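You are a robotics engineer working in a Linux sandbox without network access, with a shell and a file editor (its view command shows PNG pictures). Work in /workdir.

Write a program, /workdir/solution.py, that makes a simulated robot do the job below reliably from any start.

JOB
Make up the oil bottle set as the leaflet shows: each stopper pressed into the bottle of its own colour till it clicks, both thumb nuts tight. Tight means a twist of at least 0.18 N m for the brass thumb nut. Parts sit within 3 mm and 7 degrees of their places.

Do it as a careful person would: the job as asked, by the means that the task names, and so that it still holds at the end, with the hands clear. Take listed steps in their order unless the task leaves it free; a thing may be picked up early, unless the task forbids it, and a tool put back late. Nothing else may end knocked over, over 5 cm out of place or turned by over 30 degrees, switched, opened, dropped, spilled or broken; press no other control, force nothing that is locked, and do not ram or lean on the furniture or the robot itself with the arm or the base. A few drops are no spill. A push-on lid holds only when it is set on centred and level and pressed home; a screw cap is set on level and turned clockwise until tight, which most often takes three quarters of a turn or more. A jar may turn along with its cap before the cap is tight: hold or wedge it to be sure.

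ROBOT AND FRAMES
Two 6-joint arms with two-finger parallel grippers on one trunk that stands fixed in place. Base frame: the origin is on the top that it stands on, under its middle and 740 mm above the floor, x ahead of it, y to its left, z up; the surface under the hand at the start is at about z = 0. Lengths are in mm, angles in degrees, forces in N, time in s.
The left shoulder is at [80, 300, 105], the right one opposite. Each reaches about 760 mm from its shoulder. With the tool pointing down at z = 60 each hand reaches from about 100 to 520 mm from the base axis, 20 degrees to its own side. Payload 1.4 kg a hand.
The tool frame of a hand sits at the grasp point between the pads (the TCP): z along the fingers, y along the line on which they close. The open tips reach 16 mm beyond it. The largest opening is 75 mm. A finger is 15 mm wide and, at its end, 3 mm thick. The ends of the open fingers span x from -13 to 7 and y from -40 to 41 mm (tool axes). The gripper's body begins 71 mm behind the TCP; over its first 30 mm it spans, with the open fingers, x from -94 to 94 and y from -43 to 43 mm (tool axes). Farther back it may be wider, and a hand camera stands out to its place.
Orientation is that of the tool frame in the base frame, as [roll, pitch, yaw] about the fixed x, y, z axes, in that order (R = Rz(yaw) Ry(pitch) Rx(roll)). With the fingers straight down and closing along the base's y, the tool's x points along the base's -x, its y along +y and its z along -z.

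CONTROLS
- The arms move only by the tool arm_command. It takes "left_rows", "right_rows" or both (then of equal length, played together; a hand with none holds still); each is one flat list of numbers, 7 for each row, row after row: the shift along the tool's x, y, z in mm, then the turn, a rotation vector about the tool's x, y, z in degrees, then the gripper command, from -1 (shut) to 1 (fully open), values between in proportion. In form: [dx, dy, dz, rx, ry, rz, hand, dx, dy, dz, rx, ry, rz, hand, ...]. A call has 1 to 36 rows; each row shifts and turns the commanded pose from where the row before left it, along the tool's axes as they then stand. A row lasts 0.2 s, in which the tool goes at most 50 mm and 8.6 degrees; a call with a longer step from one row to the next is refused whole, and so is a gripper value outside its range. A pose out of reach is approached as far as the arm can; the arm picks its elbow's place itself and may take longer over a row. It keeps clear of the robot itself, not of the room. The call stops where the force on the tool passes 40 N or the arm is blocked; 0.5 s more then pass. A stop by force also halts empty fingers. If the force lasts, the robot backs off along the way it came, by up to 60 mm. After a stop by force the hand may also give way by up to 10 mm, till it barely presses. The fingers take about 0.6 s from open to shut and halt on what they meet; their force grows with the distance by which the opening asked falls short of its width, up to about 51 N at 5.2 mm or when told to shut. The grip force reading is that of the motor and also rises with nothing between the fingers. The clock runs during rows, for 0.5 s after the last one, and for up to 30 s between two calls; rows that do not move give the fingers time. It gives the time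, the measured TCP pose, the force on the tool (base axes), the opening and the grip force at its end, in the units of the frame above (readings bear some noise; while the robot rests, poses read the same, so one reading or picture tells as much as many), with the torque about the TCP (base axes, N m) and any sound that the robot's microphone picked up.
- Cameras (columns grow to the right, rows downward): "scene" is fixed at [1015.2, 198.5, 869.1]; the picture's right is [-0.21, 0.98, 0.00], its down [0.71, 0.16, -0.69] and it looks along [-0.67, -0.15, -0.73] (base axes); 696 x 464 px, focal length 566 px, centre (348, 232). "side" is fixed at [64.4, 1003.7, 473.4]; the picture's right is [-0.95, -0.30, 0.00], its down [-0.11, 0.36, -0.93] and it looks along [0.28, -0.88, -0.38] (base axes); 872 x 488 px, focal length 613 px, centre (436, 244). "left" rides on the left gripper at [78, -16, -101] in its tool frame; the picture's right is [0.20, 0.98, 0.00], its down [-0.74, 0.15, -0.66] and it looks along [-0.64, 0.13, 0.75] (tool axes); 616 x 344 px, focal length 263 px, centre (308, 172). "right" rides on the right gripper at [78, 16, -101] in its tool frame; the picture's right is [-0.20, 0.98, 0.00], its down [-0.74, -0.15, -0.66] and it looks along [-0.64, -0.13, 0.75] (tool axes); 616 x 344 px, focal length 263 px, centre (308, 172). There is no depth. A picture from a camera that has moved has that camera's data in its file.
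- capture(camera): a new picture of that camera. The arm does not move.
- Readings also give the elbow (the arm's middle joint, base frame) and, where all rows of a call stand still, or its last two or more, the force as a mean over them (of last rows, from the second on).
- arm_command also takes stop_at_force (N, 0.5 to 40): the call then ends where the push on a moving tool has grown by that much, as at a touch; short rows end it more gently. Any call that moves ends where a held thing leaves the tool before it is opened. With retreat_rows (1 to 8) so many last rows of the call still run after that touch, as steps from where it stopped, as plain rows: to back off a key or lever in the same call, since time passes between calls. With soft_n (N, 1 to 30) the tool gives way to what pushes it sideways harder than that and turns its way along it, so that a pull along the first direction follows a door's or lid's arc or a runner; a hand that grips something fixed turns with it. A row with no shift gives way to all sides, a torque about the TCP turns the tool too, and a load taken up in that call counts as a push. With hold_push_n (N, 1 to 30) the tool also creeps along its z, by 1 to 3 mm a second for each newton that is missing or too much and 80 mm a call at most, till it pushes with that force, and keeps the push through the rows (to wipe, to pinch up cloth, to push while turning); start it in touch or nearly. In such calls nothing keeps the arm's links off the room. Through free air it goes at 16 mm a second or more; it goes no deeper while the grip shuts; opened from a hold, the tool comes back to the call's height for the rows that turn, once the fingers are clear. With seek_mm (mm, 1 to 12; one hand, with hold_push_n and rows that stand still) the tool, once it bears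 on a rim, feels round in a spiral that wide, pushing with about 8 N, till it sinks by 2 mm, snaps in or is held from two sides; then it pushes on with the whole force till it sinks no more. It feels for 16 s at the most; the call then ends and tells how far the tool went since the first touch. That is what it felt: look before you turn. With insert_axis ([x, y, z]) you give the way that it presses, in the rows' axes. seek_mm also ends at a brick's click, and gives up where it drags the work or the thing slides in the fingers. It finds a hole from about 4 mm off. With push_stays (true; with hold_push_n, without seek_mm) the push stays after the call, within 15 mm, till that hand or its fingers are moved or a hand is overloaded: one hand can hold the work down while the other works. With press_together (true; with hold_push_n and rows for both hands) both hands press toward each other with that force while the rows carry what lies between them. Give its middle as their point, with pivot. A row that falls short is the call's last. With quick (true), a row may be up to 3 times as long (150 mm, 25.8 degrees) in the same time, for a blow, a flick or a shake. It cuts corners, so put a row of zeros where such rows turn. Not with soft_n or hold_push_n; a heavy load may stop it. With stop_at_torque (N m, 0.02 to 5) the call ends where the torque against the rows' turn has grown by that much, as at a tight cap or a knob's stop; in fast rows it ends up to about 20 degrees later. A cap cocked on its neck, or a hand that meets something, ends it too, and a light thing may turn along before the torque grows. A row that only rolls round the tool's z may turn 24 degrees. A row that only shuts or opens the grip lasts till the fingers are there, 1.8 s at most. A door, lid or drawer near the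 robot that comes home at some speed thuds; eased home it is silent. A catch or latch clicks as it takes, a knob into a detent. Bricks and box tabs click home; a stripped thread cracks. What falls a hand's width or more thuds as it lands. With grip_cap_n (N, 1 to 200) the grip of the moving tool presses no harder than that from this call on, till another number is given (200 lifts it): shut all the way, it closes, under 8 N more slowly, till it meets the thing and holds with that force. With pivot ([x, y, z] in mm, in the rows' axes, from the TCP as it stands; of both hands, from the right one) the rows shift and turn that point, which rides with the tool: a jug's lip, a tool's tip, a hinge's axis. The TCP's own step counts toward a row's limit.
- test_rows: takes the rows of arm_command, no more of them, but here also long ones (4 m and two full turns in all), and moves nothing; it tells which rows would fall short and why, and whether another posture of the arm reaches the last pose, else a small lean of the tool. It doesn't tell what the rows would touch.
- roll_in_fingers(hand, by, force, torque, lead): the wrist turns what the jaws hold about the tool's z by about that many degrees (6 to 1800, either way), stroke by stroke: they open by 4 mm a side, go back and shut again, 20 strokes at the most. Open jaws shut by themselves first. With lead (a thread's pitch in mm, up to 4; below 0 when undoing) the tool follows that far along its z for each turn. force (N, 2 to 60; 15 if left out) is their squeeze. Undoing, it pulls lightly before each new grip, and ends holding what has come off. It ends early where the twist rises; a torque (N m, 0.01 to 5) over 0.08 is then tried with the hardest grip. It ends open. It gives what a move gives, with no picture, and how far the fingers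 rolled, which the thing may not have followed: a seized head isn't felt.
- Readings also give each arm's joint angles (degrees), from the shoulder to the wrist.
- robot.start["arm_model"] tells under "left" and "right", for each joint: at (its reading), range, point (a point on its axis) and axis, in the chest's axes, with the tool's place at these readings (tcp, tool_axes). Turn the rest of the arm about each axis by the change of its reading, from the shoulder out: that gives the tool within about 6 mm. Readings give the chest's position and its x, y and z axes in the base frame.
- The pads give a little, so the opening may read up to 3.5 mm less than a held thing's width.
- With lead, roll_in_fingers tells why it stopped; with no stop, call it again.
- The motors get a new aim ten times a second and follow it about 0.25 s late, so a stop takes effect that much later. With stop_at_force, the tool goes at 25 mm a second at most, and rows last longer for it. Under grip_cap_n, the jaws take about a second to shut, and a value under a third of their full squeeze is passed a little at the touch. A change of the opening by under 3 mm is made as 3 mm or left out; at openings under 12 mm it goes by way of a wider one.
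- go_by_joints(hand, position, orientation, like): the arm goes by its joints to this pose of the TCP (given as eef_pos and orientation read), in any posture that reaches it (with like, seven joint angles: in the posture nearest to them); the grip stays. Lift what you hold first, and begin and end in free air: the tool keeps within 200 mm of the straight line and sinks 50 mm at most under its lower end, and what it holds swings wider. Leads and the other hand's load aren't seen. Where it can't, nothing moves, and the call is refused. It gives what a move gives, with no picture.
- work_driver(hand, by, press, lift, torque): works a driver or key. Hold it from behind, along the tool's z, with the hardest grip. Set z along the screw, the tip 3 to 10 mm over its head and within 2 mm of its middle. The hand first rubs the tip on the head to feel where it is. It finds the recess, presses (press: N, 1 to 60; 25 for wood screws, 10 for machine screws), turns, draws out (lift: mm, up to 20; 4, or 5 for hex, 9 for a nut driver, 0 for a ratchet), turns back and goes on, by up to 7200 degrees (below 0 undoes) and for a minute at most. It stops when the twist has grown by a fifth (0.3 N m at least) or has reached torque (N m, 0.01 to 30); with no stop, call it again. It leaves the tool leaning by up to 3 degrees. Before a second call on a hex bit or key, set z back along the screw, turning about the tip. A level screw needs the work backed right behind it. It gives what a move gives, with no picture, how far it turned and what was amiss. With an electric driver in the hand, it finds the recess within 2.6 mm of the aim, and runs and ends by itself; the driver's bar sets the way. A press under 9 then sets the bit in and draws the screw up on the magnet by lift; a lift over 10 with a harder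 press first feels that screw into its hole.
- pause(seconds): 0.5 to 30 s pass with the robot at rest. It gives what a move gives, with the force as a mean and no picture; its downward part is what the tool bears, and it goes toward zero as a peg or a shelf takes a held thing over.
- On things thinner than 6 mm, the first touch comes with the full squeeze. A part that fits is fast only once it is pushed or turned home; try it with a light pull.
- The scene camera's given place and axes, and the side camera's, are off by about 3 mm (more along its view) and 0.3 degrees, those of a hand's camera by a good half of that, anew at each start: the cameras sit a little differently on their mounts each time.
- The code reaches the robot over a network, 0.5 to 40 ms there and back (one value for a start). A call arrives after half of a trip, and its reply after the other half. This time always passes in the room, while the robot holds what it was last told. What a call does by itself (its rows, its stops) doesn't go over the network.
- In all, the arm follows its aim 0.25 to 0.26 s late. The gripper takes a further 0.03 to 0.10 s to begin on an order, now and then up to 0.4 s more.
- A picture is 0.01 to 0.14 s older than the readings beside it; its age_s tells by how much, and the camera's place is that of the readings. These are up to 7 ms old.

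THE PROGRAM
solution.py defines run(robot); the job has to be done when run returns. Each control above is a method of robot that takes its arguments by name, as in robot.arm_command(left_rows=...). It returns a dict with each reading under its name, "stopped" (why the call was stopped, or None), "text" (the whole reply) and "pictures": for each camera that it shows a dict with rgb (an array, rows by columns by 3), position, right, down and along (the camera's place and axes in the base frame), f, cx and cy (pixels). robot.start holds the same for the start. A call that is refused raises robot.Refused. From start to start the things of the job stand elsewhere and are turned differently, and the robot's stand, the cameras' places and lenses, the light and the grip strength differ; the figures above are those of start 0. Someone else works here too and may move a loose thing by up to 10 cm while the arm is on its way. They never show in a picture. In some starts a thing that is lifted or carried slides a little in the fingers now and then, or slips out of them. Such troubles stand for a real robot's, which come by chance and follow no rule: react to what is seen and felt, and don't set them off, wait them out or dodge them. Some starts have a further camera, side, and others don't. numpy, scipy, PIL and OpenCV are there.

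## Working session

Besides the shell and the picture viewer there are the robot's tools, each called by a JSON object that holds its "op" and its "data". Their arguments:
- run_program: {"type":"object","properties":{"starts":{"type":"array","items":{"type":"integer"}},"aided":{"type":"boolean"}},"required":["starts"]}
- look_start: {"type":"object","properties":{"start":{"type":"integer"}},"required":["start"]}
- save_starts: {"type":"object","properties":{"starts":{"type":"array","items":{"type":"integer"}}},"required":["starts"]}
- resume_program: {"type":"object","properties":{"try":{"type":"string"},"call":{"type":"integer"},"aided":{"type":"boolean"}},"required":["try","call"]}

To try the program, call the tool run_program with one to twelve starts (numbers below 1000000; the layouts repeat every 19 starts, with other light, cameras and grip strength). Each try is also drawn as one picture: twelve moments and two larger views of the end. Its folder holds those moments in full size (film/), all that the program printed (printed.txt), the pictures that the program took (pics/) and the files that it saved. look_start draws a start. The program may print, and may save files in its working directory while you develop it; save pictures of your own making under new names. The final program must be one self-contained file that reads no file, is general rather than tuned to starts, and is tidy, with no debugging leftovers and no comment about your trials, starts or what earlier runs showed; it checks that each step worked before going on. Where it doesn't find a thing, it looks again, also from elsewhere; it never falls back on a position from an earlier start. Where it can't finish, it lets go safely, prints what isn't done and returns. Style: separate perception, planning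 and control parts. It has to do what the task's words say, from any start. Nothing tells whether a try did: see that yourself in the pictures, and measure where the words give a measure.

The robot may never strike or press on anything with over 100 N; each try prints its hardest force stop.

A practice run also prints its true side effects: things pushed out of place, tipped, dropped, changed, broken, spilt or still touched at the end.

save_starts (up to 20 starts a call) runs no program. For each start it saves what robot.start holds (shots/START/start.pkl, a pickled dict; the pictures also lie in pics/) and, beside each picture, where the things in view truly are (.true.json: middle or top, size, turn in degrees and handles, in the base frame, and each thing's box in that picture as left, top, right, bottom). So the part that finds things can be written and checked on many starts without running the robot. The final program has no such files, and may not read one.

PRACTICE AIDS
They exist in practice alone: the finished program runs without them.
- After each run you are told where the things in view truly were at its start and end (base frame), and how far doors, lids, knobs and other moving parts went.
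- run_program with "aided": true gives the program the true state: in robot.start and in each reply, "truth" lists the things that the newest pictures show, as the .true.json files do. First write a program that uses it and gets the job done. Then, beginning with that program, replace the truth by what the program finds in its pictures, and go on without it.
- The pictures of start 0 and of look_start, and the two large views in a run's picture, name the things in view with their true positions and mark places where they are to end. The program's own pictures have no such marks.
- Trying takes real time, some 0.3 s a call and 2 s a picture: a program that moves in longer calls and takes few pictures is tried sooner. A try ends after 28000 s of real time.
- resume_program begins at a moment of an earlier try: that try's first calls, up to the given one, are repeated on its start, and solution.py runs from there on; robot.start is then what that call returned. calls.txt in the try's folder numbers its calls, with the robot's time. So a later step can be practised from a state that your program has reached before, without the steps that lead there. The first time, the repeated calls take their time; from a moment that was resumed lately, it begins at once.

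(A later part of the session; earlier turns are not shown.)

{"op": "run_program", "data": {"starts": [32,33,34,35,36,37,40,41], "aided": true}}

```text
start 32: the program ran to its end; ended at 2332 s after 1246 calls; force stops 0; side effects: none; picture: runs/037_start32/film.png
truly, at the start (base frame, mm): oak caddy middle [330.0, -150.0, 105.0], turned -90.0 degrees; pale divider middle [293.0, 93.0, 34.0], turned -86.0 degrees; dark divider middle [341.0, 96.0, 34.0], turned -86.0 degrees; oak handle middle [503.0, 109.0, 29.0], turned -95.0 degrees; green oil bottle middle [170.0, -163.0, 64.0], turned -17.0 degrees; cork drip collar middle [435.0, -330.0, 6.0], turned -174.0 degrees; black oil bottle middle [520.0, -260.0, 64.0], turned 166.0 degrees; cork drip collar middle [451.0, -400.0, 6.0], turned 180.0 degrees; white oil bottle middle [526.0, -373.0, 64.0], turned -114.0 degrees; cork drip collar middle [356.0, -332.0, 6.0], turned -130.0 degrees; blue oil bottle middle [374.0, -516.0, 64.0], turned 129.0 degrees; brass thumb nut middle [389.0, 276.0, 8.0], turned 167.0 degrees; brass thumb nut middle [489.0, -33.0, 8.0], turned -138.0 degrees; green stopper middle [180.0, 126.0, 13.0], turned 139.0 degrees; black stopper middle [99.0, -79.0, 14.0], turned 125.0 degrees; white stopper middle [211.0, -45.0, 13.0], turned -155.0 degrees
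truly, at the end (base frame, mm): oak caddy middle [326.0, -150.0, 105.0], turned -92.0 degrees; pale divider middle [326.0, -150.0, 38.0], turned -92.0 degrees; dark divider middle [326.0, -150.0, 38.0], turned 178.0 degrees; oak handle middle [326.0, -151.0, 191.0], turned -92.0 degrees; green oil bottle middle [357.0, -121.0, 74.0], turned -2.0 degrees; cork drip collar middle [358.0, -181.0, 106.0], turned 124.0 degrees; black oil bottle middle [357.0, -181.0, 74.0], turned -92.0 degrees; cork drip collar middle [297.0, -179.0, 107.0], turned -63.0 degrees; white oil bottle middle [298.0, -119.0, 74.0], turned -2.0 degrees; cork drip collar middle [357.0, -121.0, 107.0], turned 168.0 degrees; blue oil bottle middle [297.0, -179.0, 74.0], turned 177.0 degrees; cork drip collar middle [298.0, -119.0, 106.0], turned -23.0 degrees; brass thumb nut middle [323.0, -232.0, 205.0], turned 33.0 degrees; brass thumb nut middle [329.0, -68.0, 205.0], turned -154.0 degrees; green stopper middle [357.0, -121.0, 140.0], turned -172.0 degrees; black stopper middle [357.0, -181.0, 140.0], turned 140.0 degrees
Setback: the green bottle isn't where it was
Setback: the white stopper isn't where it was
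The set is made up.

start 33: the program ran to its end; ended at 2047 s after 1057 calls; force stops 0; side effects: none; picture: runs/037_start33/film.png
truly, at the start (base frame, mm): oak caddy middle [311.0, -96.0, 105.0], turned -87.0 degrees; pale divider middle [243.0, 133.0, 34.0], turned -101.0 degrees; dark divider middle [290.0, 123.0, 34.0], turned -101.0 degrees; oak handle middle [423.0, 165.0, 29.0], turned -90.0 degrees; green oil bottle middle [128.0, -110.0, 64.0], turned 73.0 degrees; cork drip collar middle [315.0, -282.0, 6.0], turned -142.0 degrees; black oil bottle middle [224.0, -281.0, 64.0], turned -5.0 degrees; cork drip collar middle [399.0, -249.0, 6.0], turned -78.0 degrees; white oil bottle middle [282.0, -397.0, 64.0], turned -168.0 degrees; blue oil bottle middle [430.0, -351.0, 64.0], turned 68.0 degrees; cork drip collar middle [194.0, -578.0, 6.0], turned -62.0 degrees; brass thumb nut middle [194.0, -101.0, 8.0], turned 1.0 degrees; brass thumb nut middle [444.0, -75.0, 8.0], turned 38.0 degrees; green stopper middle [493.0, 13.0, 14.0], turned -30.0 degrees; black stopper middle [153.0, 267.0, 14.0], turned -24.0 degrees; white stopper middle [302.0, 338.0, 14.0], turned 33.0 degrees
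truly, at the end (base frame, mm): oak caddy middle [310.0, -96.0, 105.0], turned -88.0 degrees; pale divider middle [311.0, -96.0, 38.0], turned -88.0 degrees; dark divider middle [310.0, -96.0, 38.0], turned -178.0 degrees; oak handle middle [309.0, -96.0, 191.0], turned -88.0 degrees; green oil bottle middle [340.0, -66.0, 74.0], turned 91.0 degrees; cork drip collar middle [342.0, -128.0, 106.0], turned -156.0 degrees; black oil bottle middle [343.0, -126.0, 74.0], turned 3.0 degrees; cork drip collar middle [281.0, -126.0, 106.0], turned 16.0 degrees; white oil bottle middle [280.0, -66.0, 74.0], turned -88.0 degrees; cork drip collar middle [280.0, -66.0, 106.0], turned -15.0 degrees; blue oil bottle middle [283.0, -127.0, 74.0], turned -1.0 degrees; cork drip collar middle [340.0, -68.0, 106.0], turned -56.0 degrees; brass thumb nut middle [313.0, -178.0, 205.0], turned -95.0 degrees; brass thumb nut middle [307.0, -14.0, 205.0], turned -11.0 degrees; green stopper middle [340.0, -66.0, 140.0], turned 145.0 degrees; black stopper middle [343.0, -126.0, 140.0], turned 173.0 degrees
The set is made up.

start 34: the program ran to its end; ended at 2228 s after 1164 calls; force stops 0; side effects: none; picture: runs/037_start34/film.png
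truly, at the start (base frame, mm): oak caddy middle [266.0, -168.0, 105.0], turned -143.0 degrees; pale divider middle [227.0, 64.0, 34.0], turned -70.0 degrees; dark divider middle [273.0, 80.0, 34.0], turned -70.0 degrees; oak handle middle [495.0, 80.0, 29.0], turned -90.0 degrees; green oil bottle middle [303.0, -521.0, 64.0], turned -2.0 degrees; cork drip collar middle [341.0, -358.0, 6.0], turned 67.0 degrees; black oil bottle middle [455.0, -176.0, 64.0], turned -119.0 degrees; cork drip collar middle [324.0, -642.0, 6.0], turned 12.0 degrees; white oil bottle middle [388.0, -454.0, 64.0], turned 62.0 degrees; cork drip collar middle [245.0, -597.0, 6.0], turned -44.0 degrees; blue oil bottle middle [466.0, -358.0, 64.0], turned -149.0 degrees; cork drip collar middle [245.0, -443.0, 6.0], turned -105.0 degrees; brass thumb nut middle [618.0, -87.0, 8.0], turned -98.0 degrees; brass thumb nut middle [495.0, 215.0, 8.0], turned -140.0 degrees; green stopper middle [108.0, 152.0, 13.0], turned 175.0 degrees; black stopper middle [287.0, 245.0, 14.0], turned -35.0 degrees
truly, at the end (base frame, mm): oak caddy middle [229.0, -98.0, 105.0], turned 168.0 degrees; pale divider middle [229.0, -97.0, 38.0], turned 168.0 degrees; dark divider middle [230.0, -98.0, 38.0], turned -102.0 degrees; oak handle middle [229.0, -98.0, 191.0], turned -12.0 degrees; green oil bottle middle [254.0, -135.0, 74.0], turned 78.0 degrees; cork drip collar middle [196.0, -122.0, 106.0], turned 146.0 degrees; black oil bottle middle [197.0, -122.0, 74.0], turned -102.0 degrees; cork drip collar middle [254.0, -133.0, 106.0], turned -119.0 degrees; white oil bottle middle [265.0, -74.0, 74.0], turned 167.0 degrees; cork drip collar middle [207.0, -62.0, 106.0], turned 141.0 degrees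; blue oil bottle middle [207.0, -61.0, 74.0], turned -101.0 degrees; cork drip collar middle [264.0, -74.0, 107.0], turned 33.0 degrees; brass thumb nut middle [309.0, -114.0, 205.0], turned -140.0 degrees; brass thumb nut middle [149.0, -81.0, 205.0], turned 48.0 degrees; green stopper middle [254.0, -135.0, 140.0], turned 83.0 degrees; black stopper middle [197.0, -122.0, 140.0], turned 70.0 degrees
The set is made up.

start 35: the program ran to its end; ended at 3026 s after 1715 calls; force stops 0; side effects: none; picture: runs/037_start35/film.png
truly, at the start (base frame, mm): oak caddy middle [328.0, -92.0, 105.0], turned -94.0 degrees; pale divider middle [285.0, 212.0, 34.0], turned -93.0 degrees; dark divider middle [333.0, 210.0, 34.0], turned -93.0 degrees; oak handle middle [497.0, 208.0, 29.0], turned -68.0 degrees; green oil bottle middle [184.0, -418.0, 64.0], turned 12.0 degrees; cork drip collar middle [438.0, -282.0, 6.0], turned 74.0 degrees; black oil bottle middle [512.0, -103.0, 64.0], turned -133.0 degrees; cork drip collar middle [546.0, -330.0, 6.0], turned 117.0 degrees; white oil bottle middle [306.0, -405.0, 64.0], turned 39.0 degrees; cork drip collar middle [113.0, -437.0, 6.0], turned 100.0 degrees; blue oil bottle middle [475.0, -469.0, 64.0], turned -139.0 degrees; cork drip collar middle [285.0, -258.0, 6.0], turned -40.0 degrees; brass thumb nut middle [436.0, 352.0, 8.0], turned -119.0 degrees; brass thumb nut middle [432.0, 39.0, 8.0], turned 79.0 degrees; green stopper middle [70.0, 117.0, 13.0], turned 130.0 degrees; black stopper middle [154.0, 351.0, 13.0], turned -152.0 degrees
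truly, at the end (base frame, mm): oak caddy middle [212.0, -53.0, 105.0], turned -20.0 degrees; pale divider middle [212.0, -53.0, 38.0], turned -20.0 degrees; dark divider middle [212.0, -53.0, 38.0], turned -110.0 degrees; oak handle middle [213.0, -54.0, 191.0], turned -20.0 degrees; green oil bottle middle [194.0, -12.0, 74.0], turned 70.0 degrees; cork drip collar middle [230.0, -90.0, 106.0], turned 145.0 degrees; black oil bottle middle [249.0, -33.0, 74.0], turned -111.0 degrees; cork drip collar middle [176.0, -69.0, 106.0], turned 7.0 degrees; white oil bottle middle [175.0, -69.0, 74.0], turned -110.0 degrees; cork drip collar middle [250.0, -32.0, 106.0], turned -161.0 degrees; blue oil bottle middle [229.0, -91.0, 74.0], turned -108.0 degrees; cork drip collar middle [195.0, -15.0, 106.0], turned -45.0 degrees; brass thumb nut middle [290.0, -80.0, 205.0], turned 132.0 degrees; brass thumb nut middle [135.0, -25.0, 205.0], turned 52.0 degrees; green stopper middle [194.0, -12.0, 140.0], turned -89.0 degrees; black stopper middle [249.0, -33.0, 140.0], turned 79.0 degrees
Setback: the right arm was stopped in row 5 (right hand): the held thing left the tool; the commanded pose is now the measured one
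Setback: the white bottle doesn't go in
Setback: the left hand doesn't get to the white bottle
Setback: the left hand doesn't get to the black stopper
Setback: the black stopper has turned in the fingers
Setback: the black stopper has turned in the fingers
Setback: the black stopper has turned in the fingers
Setback: the nut doesn't go in
The set is made up.

start 36: the program ran to its end; ended at 2294 s after 1215 calls; force stops 0; side effects: none; picture: runs/037_start36/film.png
truly, at the start (base frame, mm): oak caddy middle [260.0, -371.0, 105.0], turned -28.0 degrees; pale divider middle [154.0, 54.0, 34.0], turned -73.0 degrees; dark divider middle [200.0, 68.0, 34.0], turned -73.0 degrees; oak handle middle [476.0, 104.0, 29.0], turned -93.0 degrees; green oil bottle middle [307.0, -103.0, 64.0], turned -89.0 degrees; cork drip collar middle [292.0, -204.0, 6.0], turned -175.0 degrees; black oil bottle middle [587.0, -255.0, 64.0], turned -178.0 degrees; cork drip collar middle [501.0, -175.0, 6.0], turned 61.0 degrees; white oil bottle middle [423.0, -356.0, 64.0], turned -172.0 degrees; cork drip collar middle [300.0, -546.0, 6.0], turned 93.0 degrees; blue oil bottle middle [442.0, -553.0, 64.0], turned 129.0 degrees; cork drip collar middle [553.0, -405.0, 6.0], turned -90.0 degrees; brass thumb nut middle [363.0, 223.0, 8.0], turned 19.0 degrees; brass thumb nut middle [558.0, 115.0, 8.0], turned 143.0 degrees; green stopper middle [417.0, -160.0, 14.0], turned -38.0 degrees; black stopper middle [296.0, 157.0, 14.0], turned 29.0 degrees
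truly, at the end (base frame, mm): oak caddy middle [209.0, -101.0, 105.0], turned 20.0 degrees; pale divider middle [209.0, -100.0, 38.0], turned -160.0 degrees; dark divider middle [208.0, -100.0, 38.0], turned -69.0 degrees; oak handle middle [207.0, -100.0, 191.0], turned -160.0 degrees; green oil bottle middle [170.0, -82.0, 74.0], turned 21.0 degrees; cork drip collar middle [168.0, -82.0, 106.0], turned 177.0 degrees; black oil bottle middle [227.0, -61.0, 74.0], turned -158.0 degrees; cork drip collar middle [248.0, -118.0, 106.0], turned 80.0 degrees; white oil bottle middle [193.0, -138.0, 74.0], turned -157.0 degrees; cork drip collar middle [226.0, -62.0, 107.0], turned -126.0 degrees; blue oil bottle middle [248.0, -116.0, 74.0], turned -160.0 degrees; cork drip collar middle [195.0, -139.0, 106.0], turned -40.0 degrees; brass thumb nut middle [132.0, -130.0, 205.0], turned -177.0 degrees; brass thumb nut middle [285.0, -72.0, 205.0], turned 50.0 degrees; green stopper middle [170.0, -82.0, 140.0], turned -33.0 degrees; black stopper middle [227.0, -61.0, 140.0], turned 110.0 degrees
Setback: the blue stopper has turned in the fingers
The set is made up.

start 37: the program ran to its end; ended at 2132 s after 1125 calls; force stops 0; side effects: none; picture: runs/037_start37/film.png
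truly, at the start (base frame, mm): oak caddy middle [294.0, 13.0, 105.0], turned -94.0 degrees; pale divider middle [290.0, 247.0, 34.0], turned -99.0 degrees; dark divider middle [337.0, 240.0, 34.0], turned -99.0 degrees; oak handle middle [515.0, 326.0, 29.0], turned -69.0 degrees; green oil bottle middle [469.0, 116.0, 64.0], turned -3.0 degrees; cork drip collar middle [54.0, -85.0, 6.0], turned -48.0 degrees; black oil bottle middle [459.0, 32.0, 64.0], turned -128.0 degrees; cork drip collar middle [441.0, -246.0, 6.0], turned -31.0 degrees; white oil bottle middle [435.0, -146.0, 64.0], turned -28.0 degrees; cork drip collar middle [260.0, -448.0, 6.0], turned -112.0 degrees; blue oil bottle middle [176.0, -343.0, 64.0], turned 172.0 degrees; cork drip collar middle [453.0, -399.0, 6.0], turned 37.0 degrees; brass thumb nut middle [168.0, 416.0, 8.0], turned -146.0 degrees; brass thumb nut middle [264.0, 425.0, 8.0], turned 3.0 degrees; green stopper middle [196.0, 173.0, 13.0], turned 172.0 degrees; black stopper middle [535.0, 56.0, 14.0], turned -149.0 degrees
truly, at the end (base frame, mm): oak caddy middle [292.0, -32.0, 105.0], turned -21.0 degrees; pale divider middle [292.0, -32.0, 38.0], turned 159.0 degrees; dark divider middle [292.0, -32.0, 38.0], turned -111.0 degrees; oak handle middle [293.0, -31.0, 191.0], turned -21.0 degrees; green oil bottle middle [276.0, 5.0, 74.0], turned -20.0 degrees; cork drip collar middle [332.0, -14.0, 106.0], turned 33.0 degrees; black oil bottle middle [333.0, -14.0, 74.0], turned -112.0 degrees; cork drip collar middle [251.0, -48.0, 106.0], turned -144.0 degrees; white oil bottle middle [252.0, -48.0, 74.0], turned -21.0 degrees; cork drip collar middle [310.0, -69.0, 106.0], turned 2.0 degrees; blue oil bottle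 middle [309.0, -68.0, 74.0], turned 159.0 degrees; cork drip collar middle [276.0, 4.0, 106.0], turned 135.0 degrees; brass thumb nut middle [369.0, -61.0, 205.0], turned 33.0 degrees; brass thumb nut middle [216.0, -2.0, 205.0], turned 173.0 degrees; green stopper middle [276.0, 5.0, 140.0], turned 60.0 degrees; black stopper middle [333.0, -14.0, 140.0], turned -119.0 degrees
The set is made up.

start 40: the program ran to its end; ended at 771 s after 398 calls; force stops 0; side effects: none; picture: runs/037_start40/film.png
truly, at the start (base frame, mm): oak caddy middle [248.0, 31.0, 105.0], turned 39.0 degrees; pale divider middle [296.0, 264.0, 34.0], turned -83.0 degrees; dark divider middle [343.0, 271.0, 34.0], turned -83.0 degrees; oak handle middle [493.0, 302.0, 29.0], turned -87.0 degrees; green oil bottle middle [204.0, -403.0, 64.0], turned 43.0 degrees; cork drip collar middle [414.0, 21.0, 6.0], turned -6.0 degrees; black oil bottle middle [522.0, -309.0, 64.0], turned 13.0 degrees; cork drip collar middle [460.0, -474.0, 6.0], turned -110.0 degrees; white oil bottle middle [519.0, -159.0, 64.0], turned 132.0 degrees; cork drip collar middle [324.0, -186.0, 6.0], turned 84.0 degrees; blue oil bottle middle [416.0, -143.0, 64.0], turned 30.0 degrees; cork drip collar middle [81.0, -64.0, 6.0], turned -173.0 degrees; brass thumb nut middle [231.0, 275.0, 8.0], turned 94.0 degrees; brass thumb nut middle [190.0, 215.0, 8.0], turned -27.0 degrees; green stopper middle [507.0, 85.0, 13.0], turned 156.0 degrees; black stopper middle [437.0, 119.0, 14.0], turned -123.0 degrees
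truly, at the end (base frame, mm): oak caddy middle [212.0, 3.0, 105.0], turned 130.0 degrees; pale divider middle [212.0, 3.0, 38.0], turned 130.0 degrees; dark divider middle [213.0, 3.0, 38.0], turned -140.0 degrees; oak handle middle [493.0, 302.0, 29.0], turned -87.0 degrees; green oil bottle middle [209.0, -41.0, 74.0], turned 130.0 degrees; cork drip collar middle [414.0, 21.0, 6.0], turned -6.0 degrees; black oil bottle middle [171.0, 7.0, 74.0], turned 132.0 degrees; cork drip collar middle [460.0, -474.0, 6.0], turned -110.0 degrees; white oil bottle middle [519.0, -159.0, 64.0], turned 132.0 degrees; cork drip collar middle [324.0, -186.0, 6.0], turned 84.0 degrees; blue oil bottle middle [416.0, -143.0, 64.0], turned 30.0 degrees; cork drip collar middle [81.0, -64.0, 6.0], turned -173.0 degrees; brass thumb nut middle [231.0, 275.0, 8.0], turned 94.0 degrees; brass thumb nut middle [190.0, 215.0, 8.0], turned -27.0 degrees; green stopper middle [507.0, 85.0, 13.0], turned 156.0 degrees; black stopper middle [437.0, 119.0, 14.0], turned -123.0 degrees
Setback: dropped for a test
Setback: dropped for a test
The set is made up.

start 41: the program ran to its end; ended at 603 s after 311 calls; force stops 0; side effects: none; picture: runs/037_start41/film.png
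truly, at the start (base frame, mm): oak caddy middle [216.0, -40.0, 105.0], turned -86.0 degrees; pale divider middle [286.0, 256.0, 34.0], turned -80.0 degrees; dark divider middle [334.0, 265.0, 34.0], turned -80.0 degrees; oak handle middle [498.0, 301.0, 29.0], turned -86.0 degrees; green oil bottle middle [332.0, 36.0, 64.0], turned 91.0 degrees; cork drip collar middle [581.0, -230.0, 6.0], turned -161.0 degrees; black oil bottle middle [414.0, -205.0, 64.0], turned 58.0 degrees; cork drip collar middle [361.0, 125.0, 6.0], turned 14.0 degrees; white oil bottle middle [480.0, 126.0, 64.0], turned 159.0 degrees; cork drip collar middle [340.0, -315.0, 6.0], turned 164.0 degrees; blue oil bottle middle [439.0, -344.0, 64.0], turned -67.0 degrees; cork drip collar middle [336.0, -431.0, 6.0], turned -165.0 degrees; brass thumb nut middle [403.0, -7.0, 8.0], turned 43.0 degrees; brass thumb nut middle [173.0, 350.0, 8.0], turned 164.0 degrees; green stopper middle [593.0, 32.0, 12.0], turned 14.0 degrees; black stopper middle [105.0, 161.0, 14.0], turned -19.0 degrees
truly, at the end (base frame, mm): oak caddy middle [216.0, -39.0, 105.0], turned -86.0 degrees; pale divider middle [217.0, -39.0, 38.0], turned -86.0 degrees; dark divider middle [217.0, -40.0, 38.0], turned 4.0 degrees; oak handle middle [498.0, 301.0, 29.0], turned -86.0 degrees; green oil bottle middle [245.0, -10.0, 74.0], turned 92.0 degrees; cork drip collar middle [581.0, -230.0, 6.0], turned -161.0 degrees; black oil bottle middle [249.0, -65.0, 74.0], turned 94.0 degrees; cork drip collar middle [361.0, 125.0, 6.0], turned 14.0 degrees; white oil bottle middle [480.0, 126.0, 64.0], turned 159.0 degrees; cork drip collar middle [340.0, -315.0, 6.0], turned 164.0 degrees; blue oil bottle middle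 [188.0, -71.0, 74.0], turned 2.0 degrees; cork drip collar middle [249.0, -66.0, 107.0], turned -161.0 degrees; brass thumb nut middle [403.0, -7.0, 8.0], turned 43.0 degrees; brass thumb nut middle [173.0, 350.0, 8.0], turned 164.0 degrees; black stopper middle [105.0, 161.0, 14.0], turned -19.0 degrees; white stopper middle [569.0, 158.0, 14.0], turned -105.0 degrees
The set is made up.
```

```bash
cd /workdir; python dev/sm.py 037; grep -c reorient runs/037*/say.txt; grep -h reorient runs/037*/say.txt | cut -c1-150 | head -20
```

```text
037_start32 2595s <#9 search ['leaflet', 'blue bottle', 'collar', 'nut']> <#12 search ['blue bottle', 'collar']> <#15 search ['blue bottle', 'collar']> <#17 search ['blue bottle', 'collar']> <#20 search ['blue bottle', 'collar']> <#22 search ['collar']> | paldivR | dardivR | blabotR | grebotR | blubotR | whibotR | colR | colR | colR <#396 search ['collar']> <#400 search ['collar']> <#403 search ['collar']> <#406 search ['collar']> <#409 search ['collar', 'white stopper']> <#411 search ['collar']> | colR | blastoR s23 | grestoL {#513p238 the green bottle isn't where it was} s23 | blustoL <#584 cut:the arm would meet the other arm; short > <#586 cut:the arm would meet the other arm; short > <#588 cut:the arm would meet the other arm; short > <#590 cut:the arm would meet the other arm; short > FR0 s23 {#621p278 the white stopper isn't where it was} | whistoR s15 | hanL | nutR FR125 | nutL> T0.32 | nutR FR115 T0.55
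037_start33 2303s <#9 search ['collar']> <#12 search ['collar']> <#14 search ['collar']> | paldivR | dardivR | blabotR | grebotL | blubotR | whibotR | colR | colR | colR | colR | blastoL s19 | grestoL s11 | blustoL s15 | whistoL s15 | hanL | nutL FL125 | nutR T0.32 FR119 T0.36
037_start34 2431s <#9 search ['collar', 'blue stopper', 'white stopper']> <#11 search ['collar']> <#13 search ['collar']> <#16 search ['collar']> <#19 stand [230.0 -100.0 -0.0] 170.0> | cadR> | paldivR | dardivR | blabotR | grebotR | blubotR | whibotR | colR | colR | colR | colR | blastoL s19 | grestoL> | grestoL s19 | blustoL s11 | whistoR> | whistoR s15 | hanL | nutR FR119 | nutL T0.46 FR100 T0.41
037_start35 3223s <#9 stand [210.0 -60.0 0.0] -20.000000000000014> | whistoL> | cadR> | paldivL | dardivL | blabotR | grebotR | blubotR | whibotR {#303p140 the right arm was stopped in row 5 (right hand): the held thing left the tool; the commanded pose is now the measured one} | whibotL b b b b b b b b b b b b b b {#521p289 the white bottle doesn't go in} | whibotL {#556p306 the left hand doesn't get to the white bottle} | whibotR | colR | colR | colR | colR | blastoL {#782p411 the left hand doesn't get to the black stopper} | blastoL {#831p433 the black stopper has turned in the fingers} b {#857p448 the black stopper has turned in the fingers} {#871p457 the black stopper has turned in the fingers} s15 | grestoR> | grestoR s19 | blustoL> | blustoR s15 <#1040 search ['white stopper']> | whistoL s15 | hanL | nutL b b b b b b b b b b b b b b {#1265p644 the nut doesn't go in} | nutL FR100 | nutL T0.28 FR119 T0.41
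037_start36 2524s <#9 search ['white stopper']> <#11 stand [210.0 -100.0 -0.0] 20.0> | grebotR> | cadR> | paldivR | dardivR | blabotR | grebotR | blubotR | whibotR | colR | colR | colR | colR | blastoL s15 | grestoR s15 | blustoR {#582p273 the blue stopper has turned in the fingers} | blustoR s19 | whistoR> | whistoR s19 | hanR | nutL FR85 | nutL T0.31 FR119 T0.47
037_start37 2333s <#9 search ['black stopper']> <#11 search ['black stopper']> <#13 search ['black stopper']> <#16 search ['black stopper']> <#19 search ['black stopper']> <#21 search ['black stopper']> <#24 stand [290.0 -40.0 0.0] -20.000000000000014> | cadR> | paldivL | dardivL | blabotL | grebotL | blubotR | whibotR | colL | colR | colR | colR <#459 search ['black stopper']> | blastoR s23 | grestoL s15 | blustoL s15 | whistoL s23 | hanL | nutL FL125 | nutL T0.33 FR125 T0.35
037_start40 874s <#9 stand [210.0 -0.0 0.0] -50.00000000000001> | cadL> | paldivL {#45p17 test drop pale divider 2.90459488537208} {#52p17 dropped for a test} | paldivL | paldivL | paldivL | dardivL | blabotR {#248p109 test drop black bottle inf} | grebotR {#292p129 test drop green bottle 1.3732144327322149} {#298p129 dropped for a test} | grebotR> | grebotL
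037_start41 731s <#9 search ['green bottle', 'nut', 'green stopper']> <#12 search ['green bottle', 'nut', 'green stopper']> <#15 search ['green bottle', 'nut', 'green stopper']> <#17 search ['green bottle', 'nut', 'green stopper']> <#20 search ['green stopper']> <#22 search ['green stopper']> | paldivL | dardivL {#87p39 test drop dark divider inf} | blabotR | grebotL | blubotR {#222p103 test drop blue bottle inf} | colR {#265p123 test drop collar inf}
runs/037_start32/say.txt:0
runs/037_start33/say.txt:0
runs/037_start34/say.txt:0
runs/037_start35/say.txt:0
runs/037_start36/say.txt:0
runs/037_start37/say.txt:1
runs/037_start40/say.txt:0
runs/037_start41/say.txt:0
457 #134 p57 reorient left [('green bottle', False), ('white bottle', np.float32(0.89)), ('caddy', np.float32(0.83))]
```

```bash
cd /workdir && ls && wc -l src/*.py && cat solution.py && cat dev/exp.py | head -50 && cat dev/cfg.py && cat dev/pj.py && cat dev/build.py
```

```text
dev
pics
runs
shots
solution.py
src
start0
v
   110 src/a_head.py
   336 src/b_shapes.py
   150 src/c_arm.py
   194 src/d_belief.py
   331 src/e_vision.py
   488 src/f_world.py
   211 src/g_plan.py
   503 src/g_quest.py
   120 src/h_control.py
   371 src/j_job.py
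   254 src/k_flow.py
  3068 total
import sys; sys.path.insert(0,'/workdir/dev')
from pj import run
DROPS={'start40':['pale divider','black bottle','green bottle'],'start41':['dark divider','blue bottle','collar']}.get(os.getcwd().split('_')[-1],[])
if DROPS:
    STEPS=[0,1,2,3] if 'pale divider' in DROPS else [0,1,2,3,4,6]
    _deliver=Job.deliver
    def deliver(job,k,t,seat):
        if t.name not in DROPS: return _deliver(job,k,t,seat)
        DROPS.remove(t.name);Pn=Planner(job.world);best=(np.inf,None)
        tip={'divider':turn(0,.45),'bottle':turn(0,.62),'collar':turn(0,1.4)}[t.name.split()[-1]]
        for s in Pn.spots(t,t.kind.rests[-1],count=2):
            for yaw in np.arange(6)*np.pi/3:
                T=shift(*s.pose[:2,3],25)@turn(2,yaw)@tip;tools=T@grasps_of(t.name).turns@inverse(t.pose)
                c=stand_costs(Pn.space(k.arm,60,t),tools,30)
                if c.min()<best[0]-1: best=(c.min(),tools[c.argmin()])
        say('SETBACK test drop',t.name,best[0])
        if best[1] is None: return _deliver(job,k,t,seat)
        k.go(k.over(best[1],30,40));k.hover(best[1],0);k.hand.grip(70);k.hand.glide(k.line(best[1],0,70,10));k.hand.grip(0);k.hand.grip(0)
        raise Setback('dropped for a test')
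    Job.deliver=deliver
MOVE=True;STEPS=None
from dbg import *
exec(open('/workdir/dev/cfg.py').read())
exec(open('/workdir/dev/exp.py').read())
_complete=Job.complete
def complete(job,seat):
    i=job.seats.index(seat)
    if S.get('last')!=i: save_state(job,str(i));S['last']=i
    _complete(job,seat)
Job.complete=complete
_survey=Job.survey
def survey(job):
    S['w']=job.world;S['job']=job;_survey(job);save_state(job,'s');S['logging']=True
    if not MOVE: job.place_caddy=lambda:None
Job.survey=survey
if STEPS is not None: Job.open_seats=lambda job:[job.seats[i] for i in STEPS if not job.seats[i].is_done()]
def run(robot):
    robot=wrap(robot);lib.run(robot)
    for c in robot.start['pictures']: robot.capture(camera=c)
    say('END')

depth=[0];EV=open('events2.pk','wb') if os.path.exists('/workdir/solution.py') and '/runs/' in os.getcwd() else None
ix=lambda t:None if t is None else S['w'].things.index(t)
def st(s): return S['job'].seats.index(s) if s in S['job'].seats else ('spot',s.name,s.pose)
def hook(name,make):
    f=getattr(World,name)
    def g(s,*a,**kw):
        if not depth[0] and S.get('logging') and EV: pickle.dump(make(s,*a,**kw),EV);EV.flush()
        depth[0]+=1
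        try: return f(s,*a,**kw)
        finally: depth[0]-=1
    setattr(World,name,g)
hook('read',lambda s,r:('read',S['r'].n))
hook('look',lambda s,n,*f,**kw:('look',S['r'].n+1,n,[ix(t) for t in f],kw))
hook('inspect',lambda s,n:('inspect',S['r'].n+1,n))
hook('recheck',lambda s,n,t,*a:('recheck2',S['r'].n+1,n,ix(t),a))
hook('judge',lambda s,t,f:('judge',ix(t)))
hook('lose',lambda s,t:('lose',ix(t)))
hook('note_grasp',lambda s,a,t,h:('grasp',a.name,ix(t),h))
hook('note_release',lambda s,t,seat,spin:('release',ix(t),st(seat),spin))
hook('note_inside',lambda s,t,seat:('inside',ix(t),st(seat)))
hook('note_bump',lambda s,t,seat:('bump',ix(t),st(seat)))
hook('note_touch',lambda s,a:('touch',a.name))
hook('note_turn',lambda s,t,seat,a:('turn',ix(t),st(seat),a))
"""builds solution.py from src/"""
import glob,sys,re
parts=[]
for f in sorted(glob.glob('/workdir/src/[a-z]_*.py')):
    parts.append(''.join(l for l in open(f) if not l.lstrip().startswith('say(')).strip('\n'))
text='\n\n\n'.join(parts)+'\n'
compile(text,'solution.py','exec')
out=sys.argv[1] if len(sys.argv)>1 else '/workdir/solution.py'
open(out,'w').write(text)
print(len(text.split('\n')),'lines;',sum(len(l)>100 for l in text.split('\n')),'long')
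```

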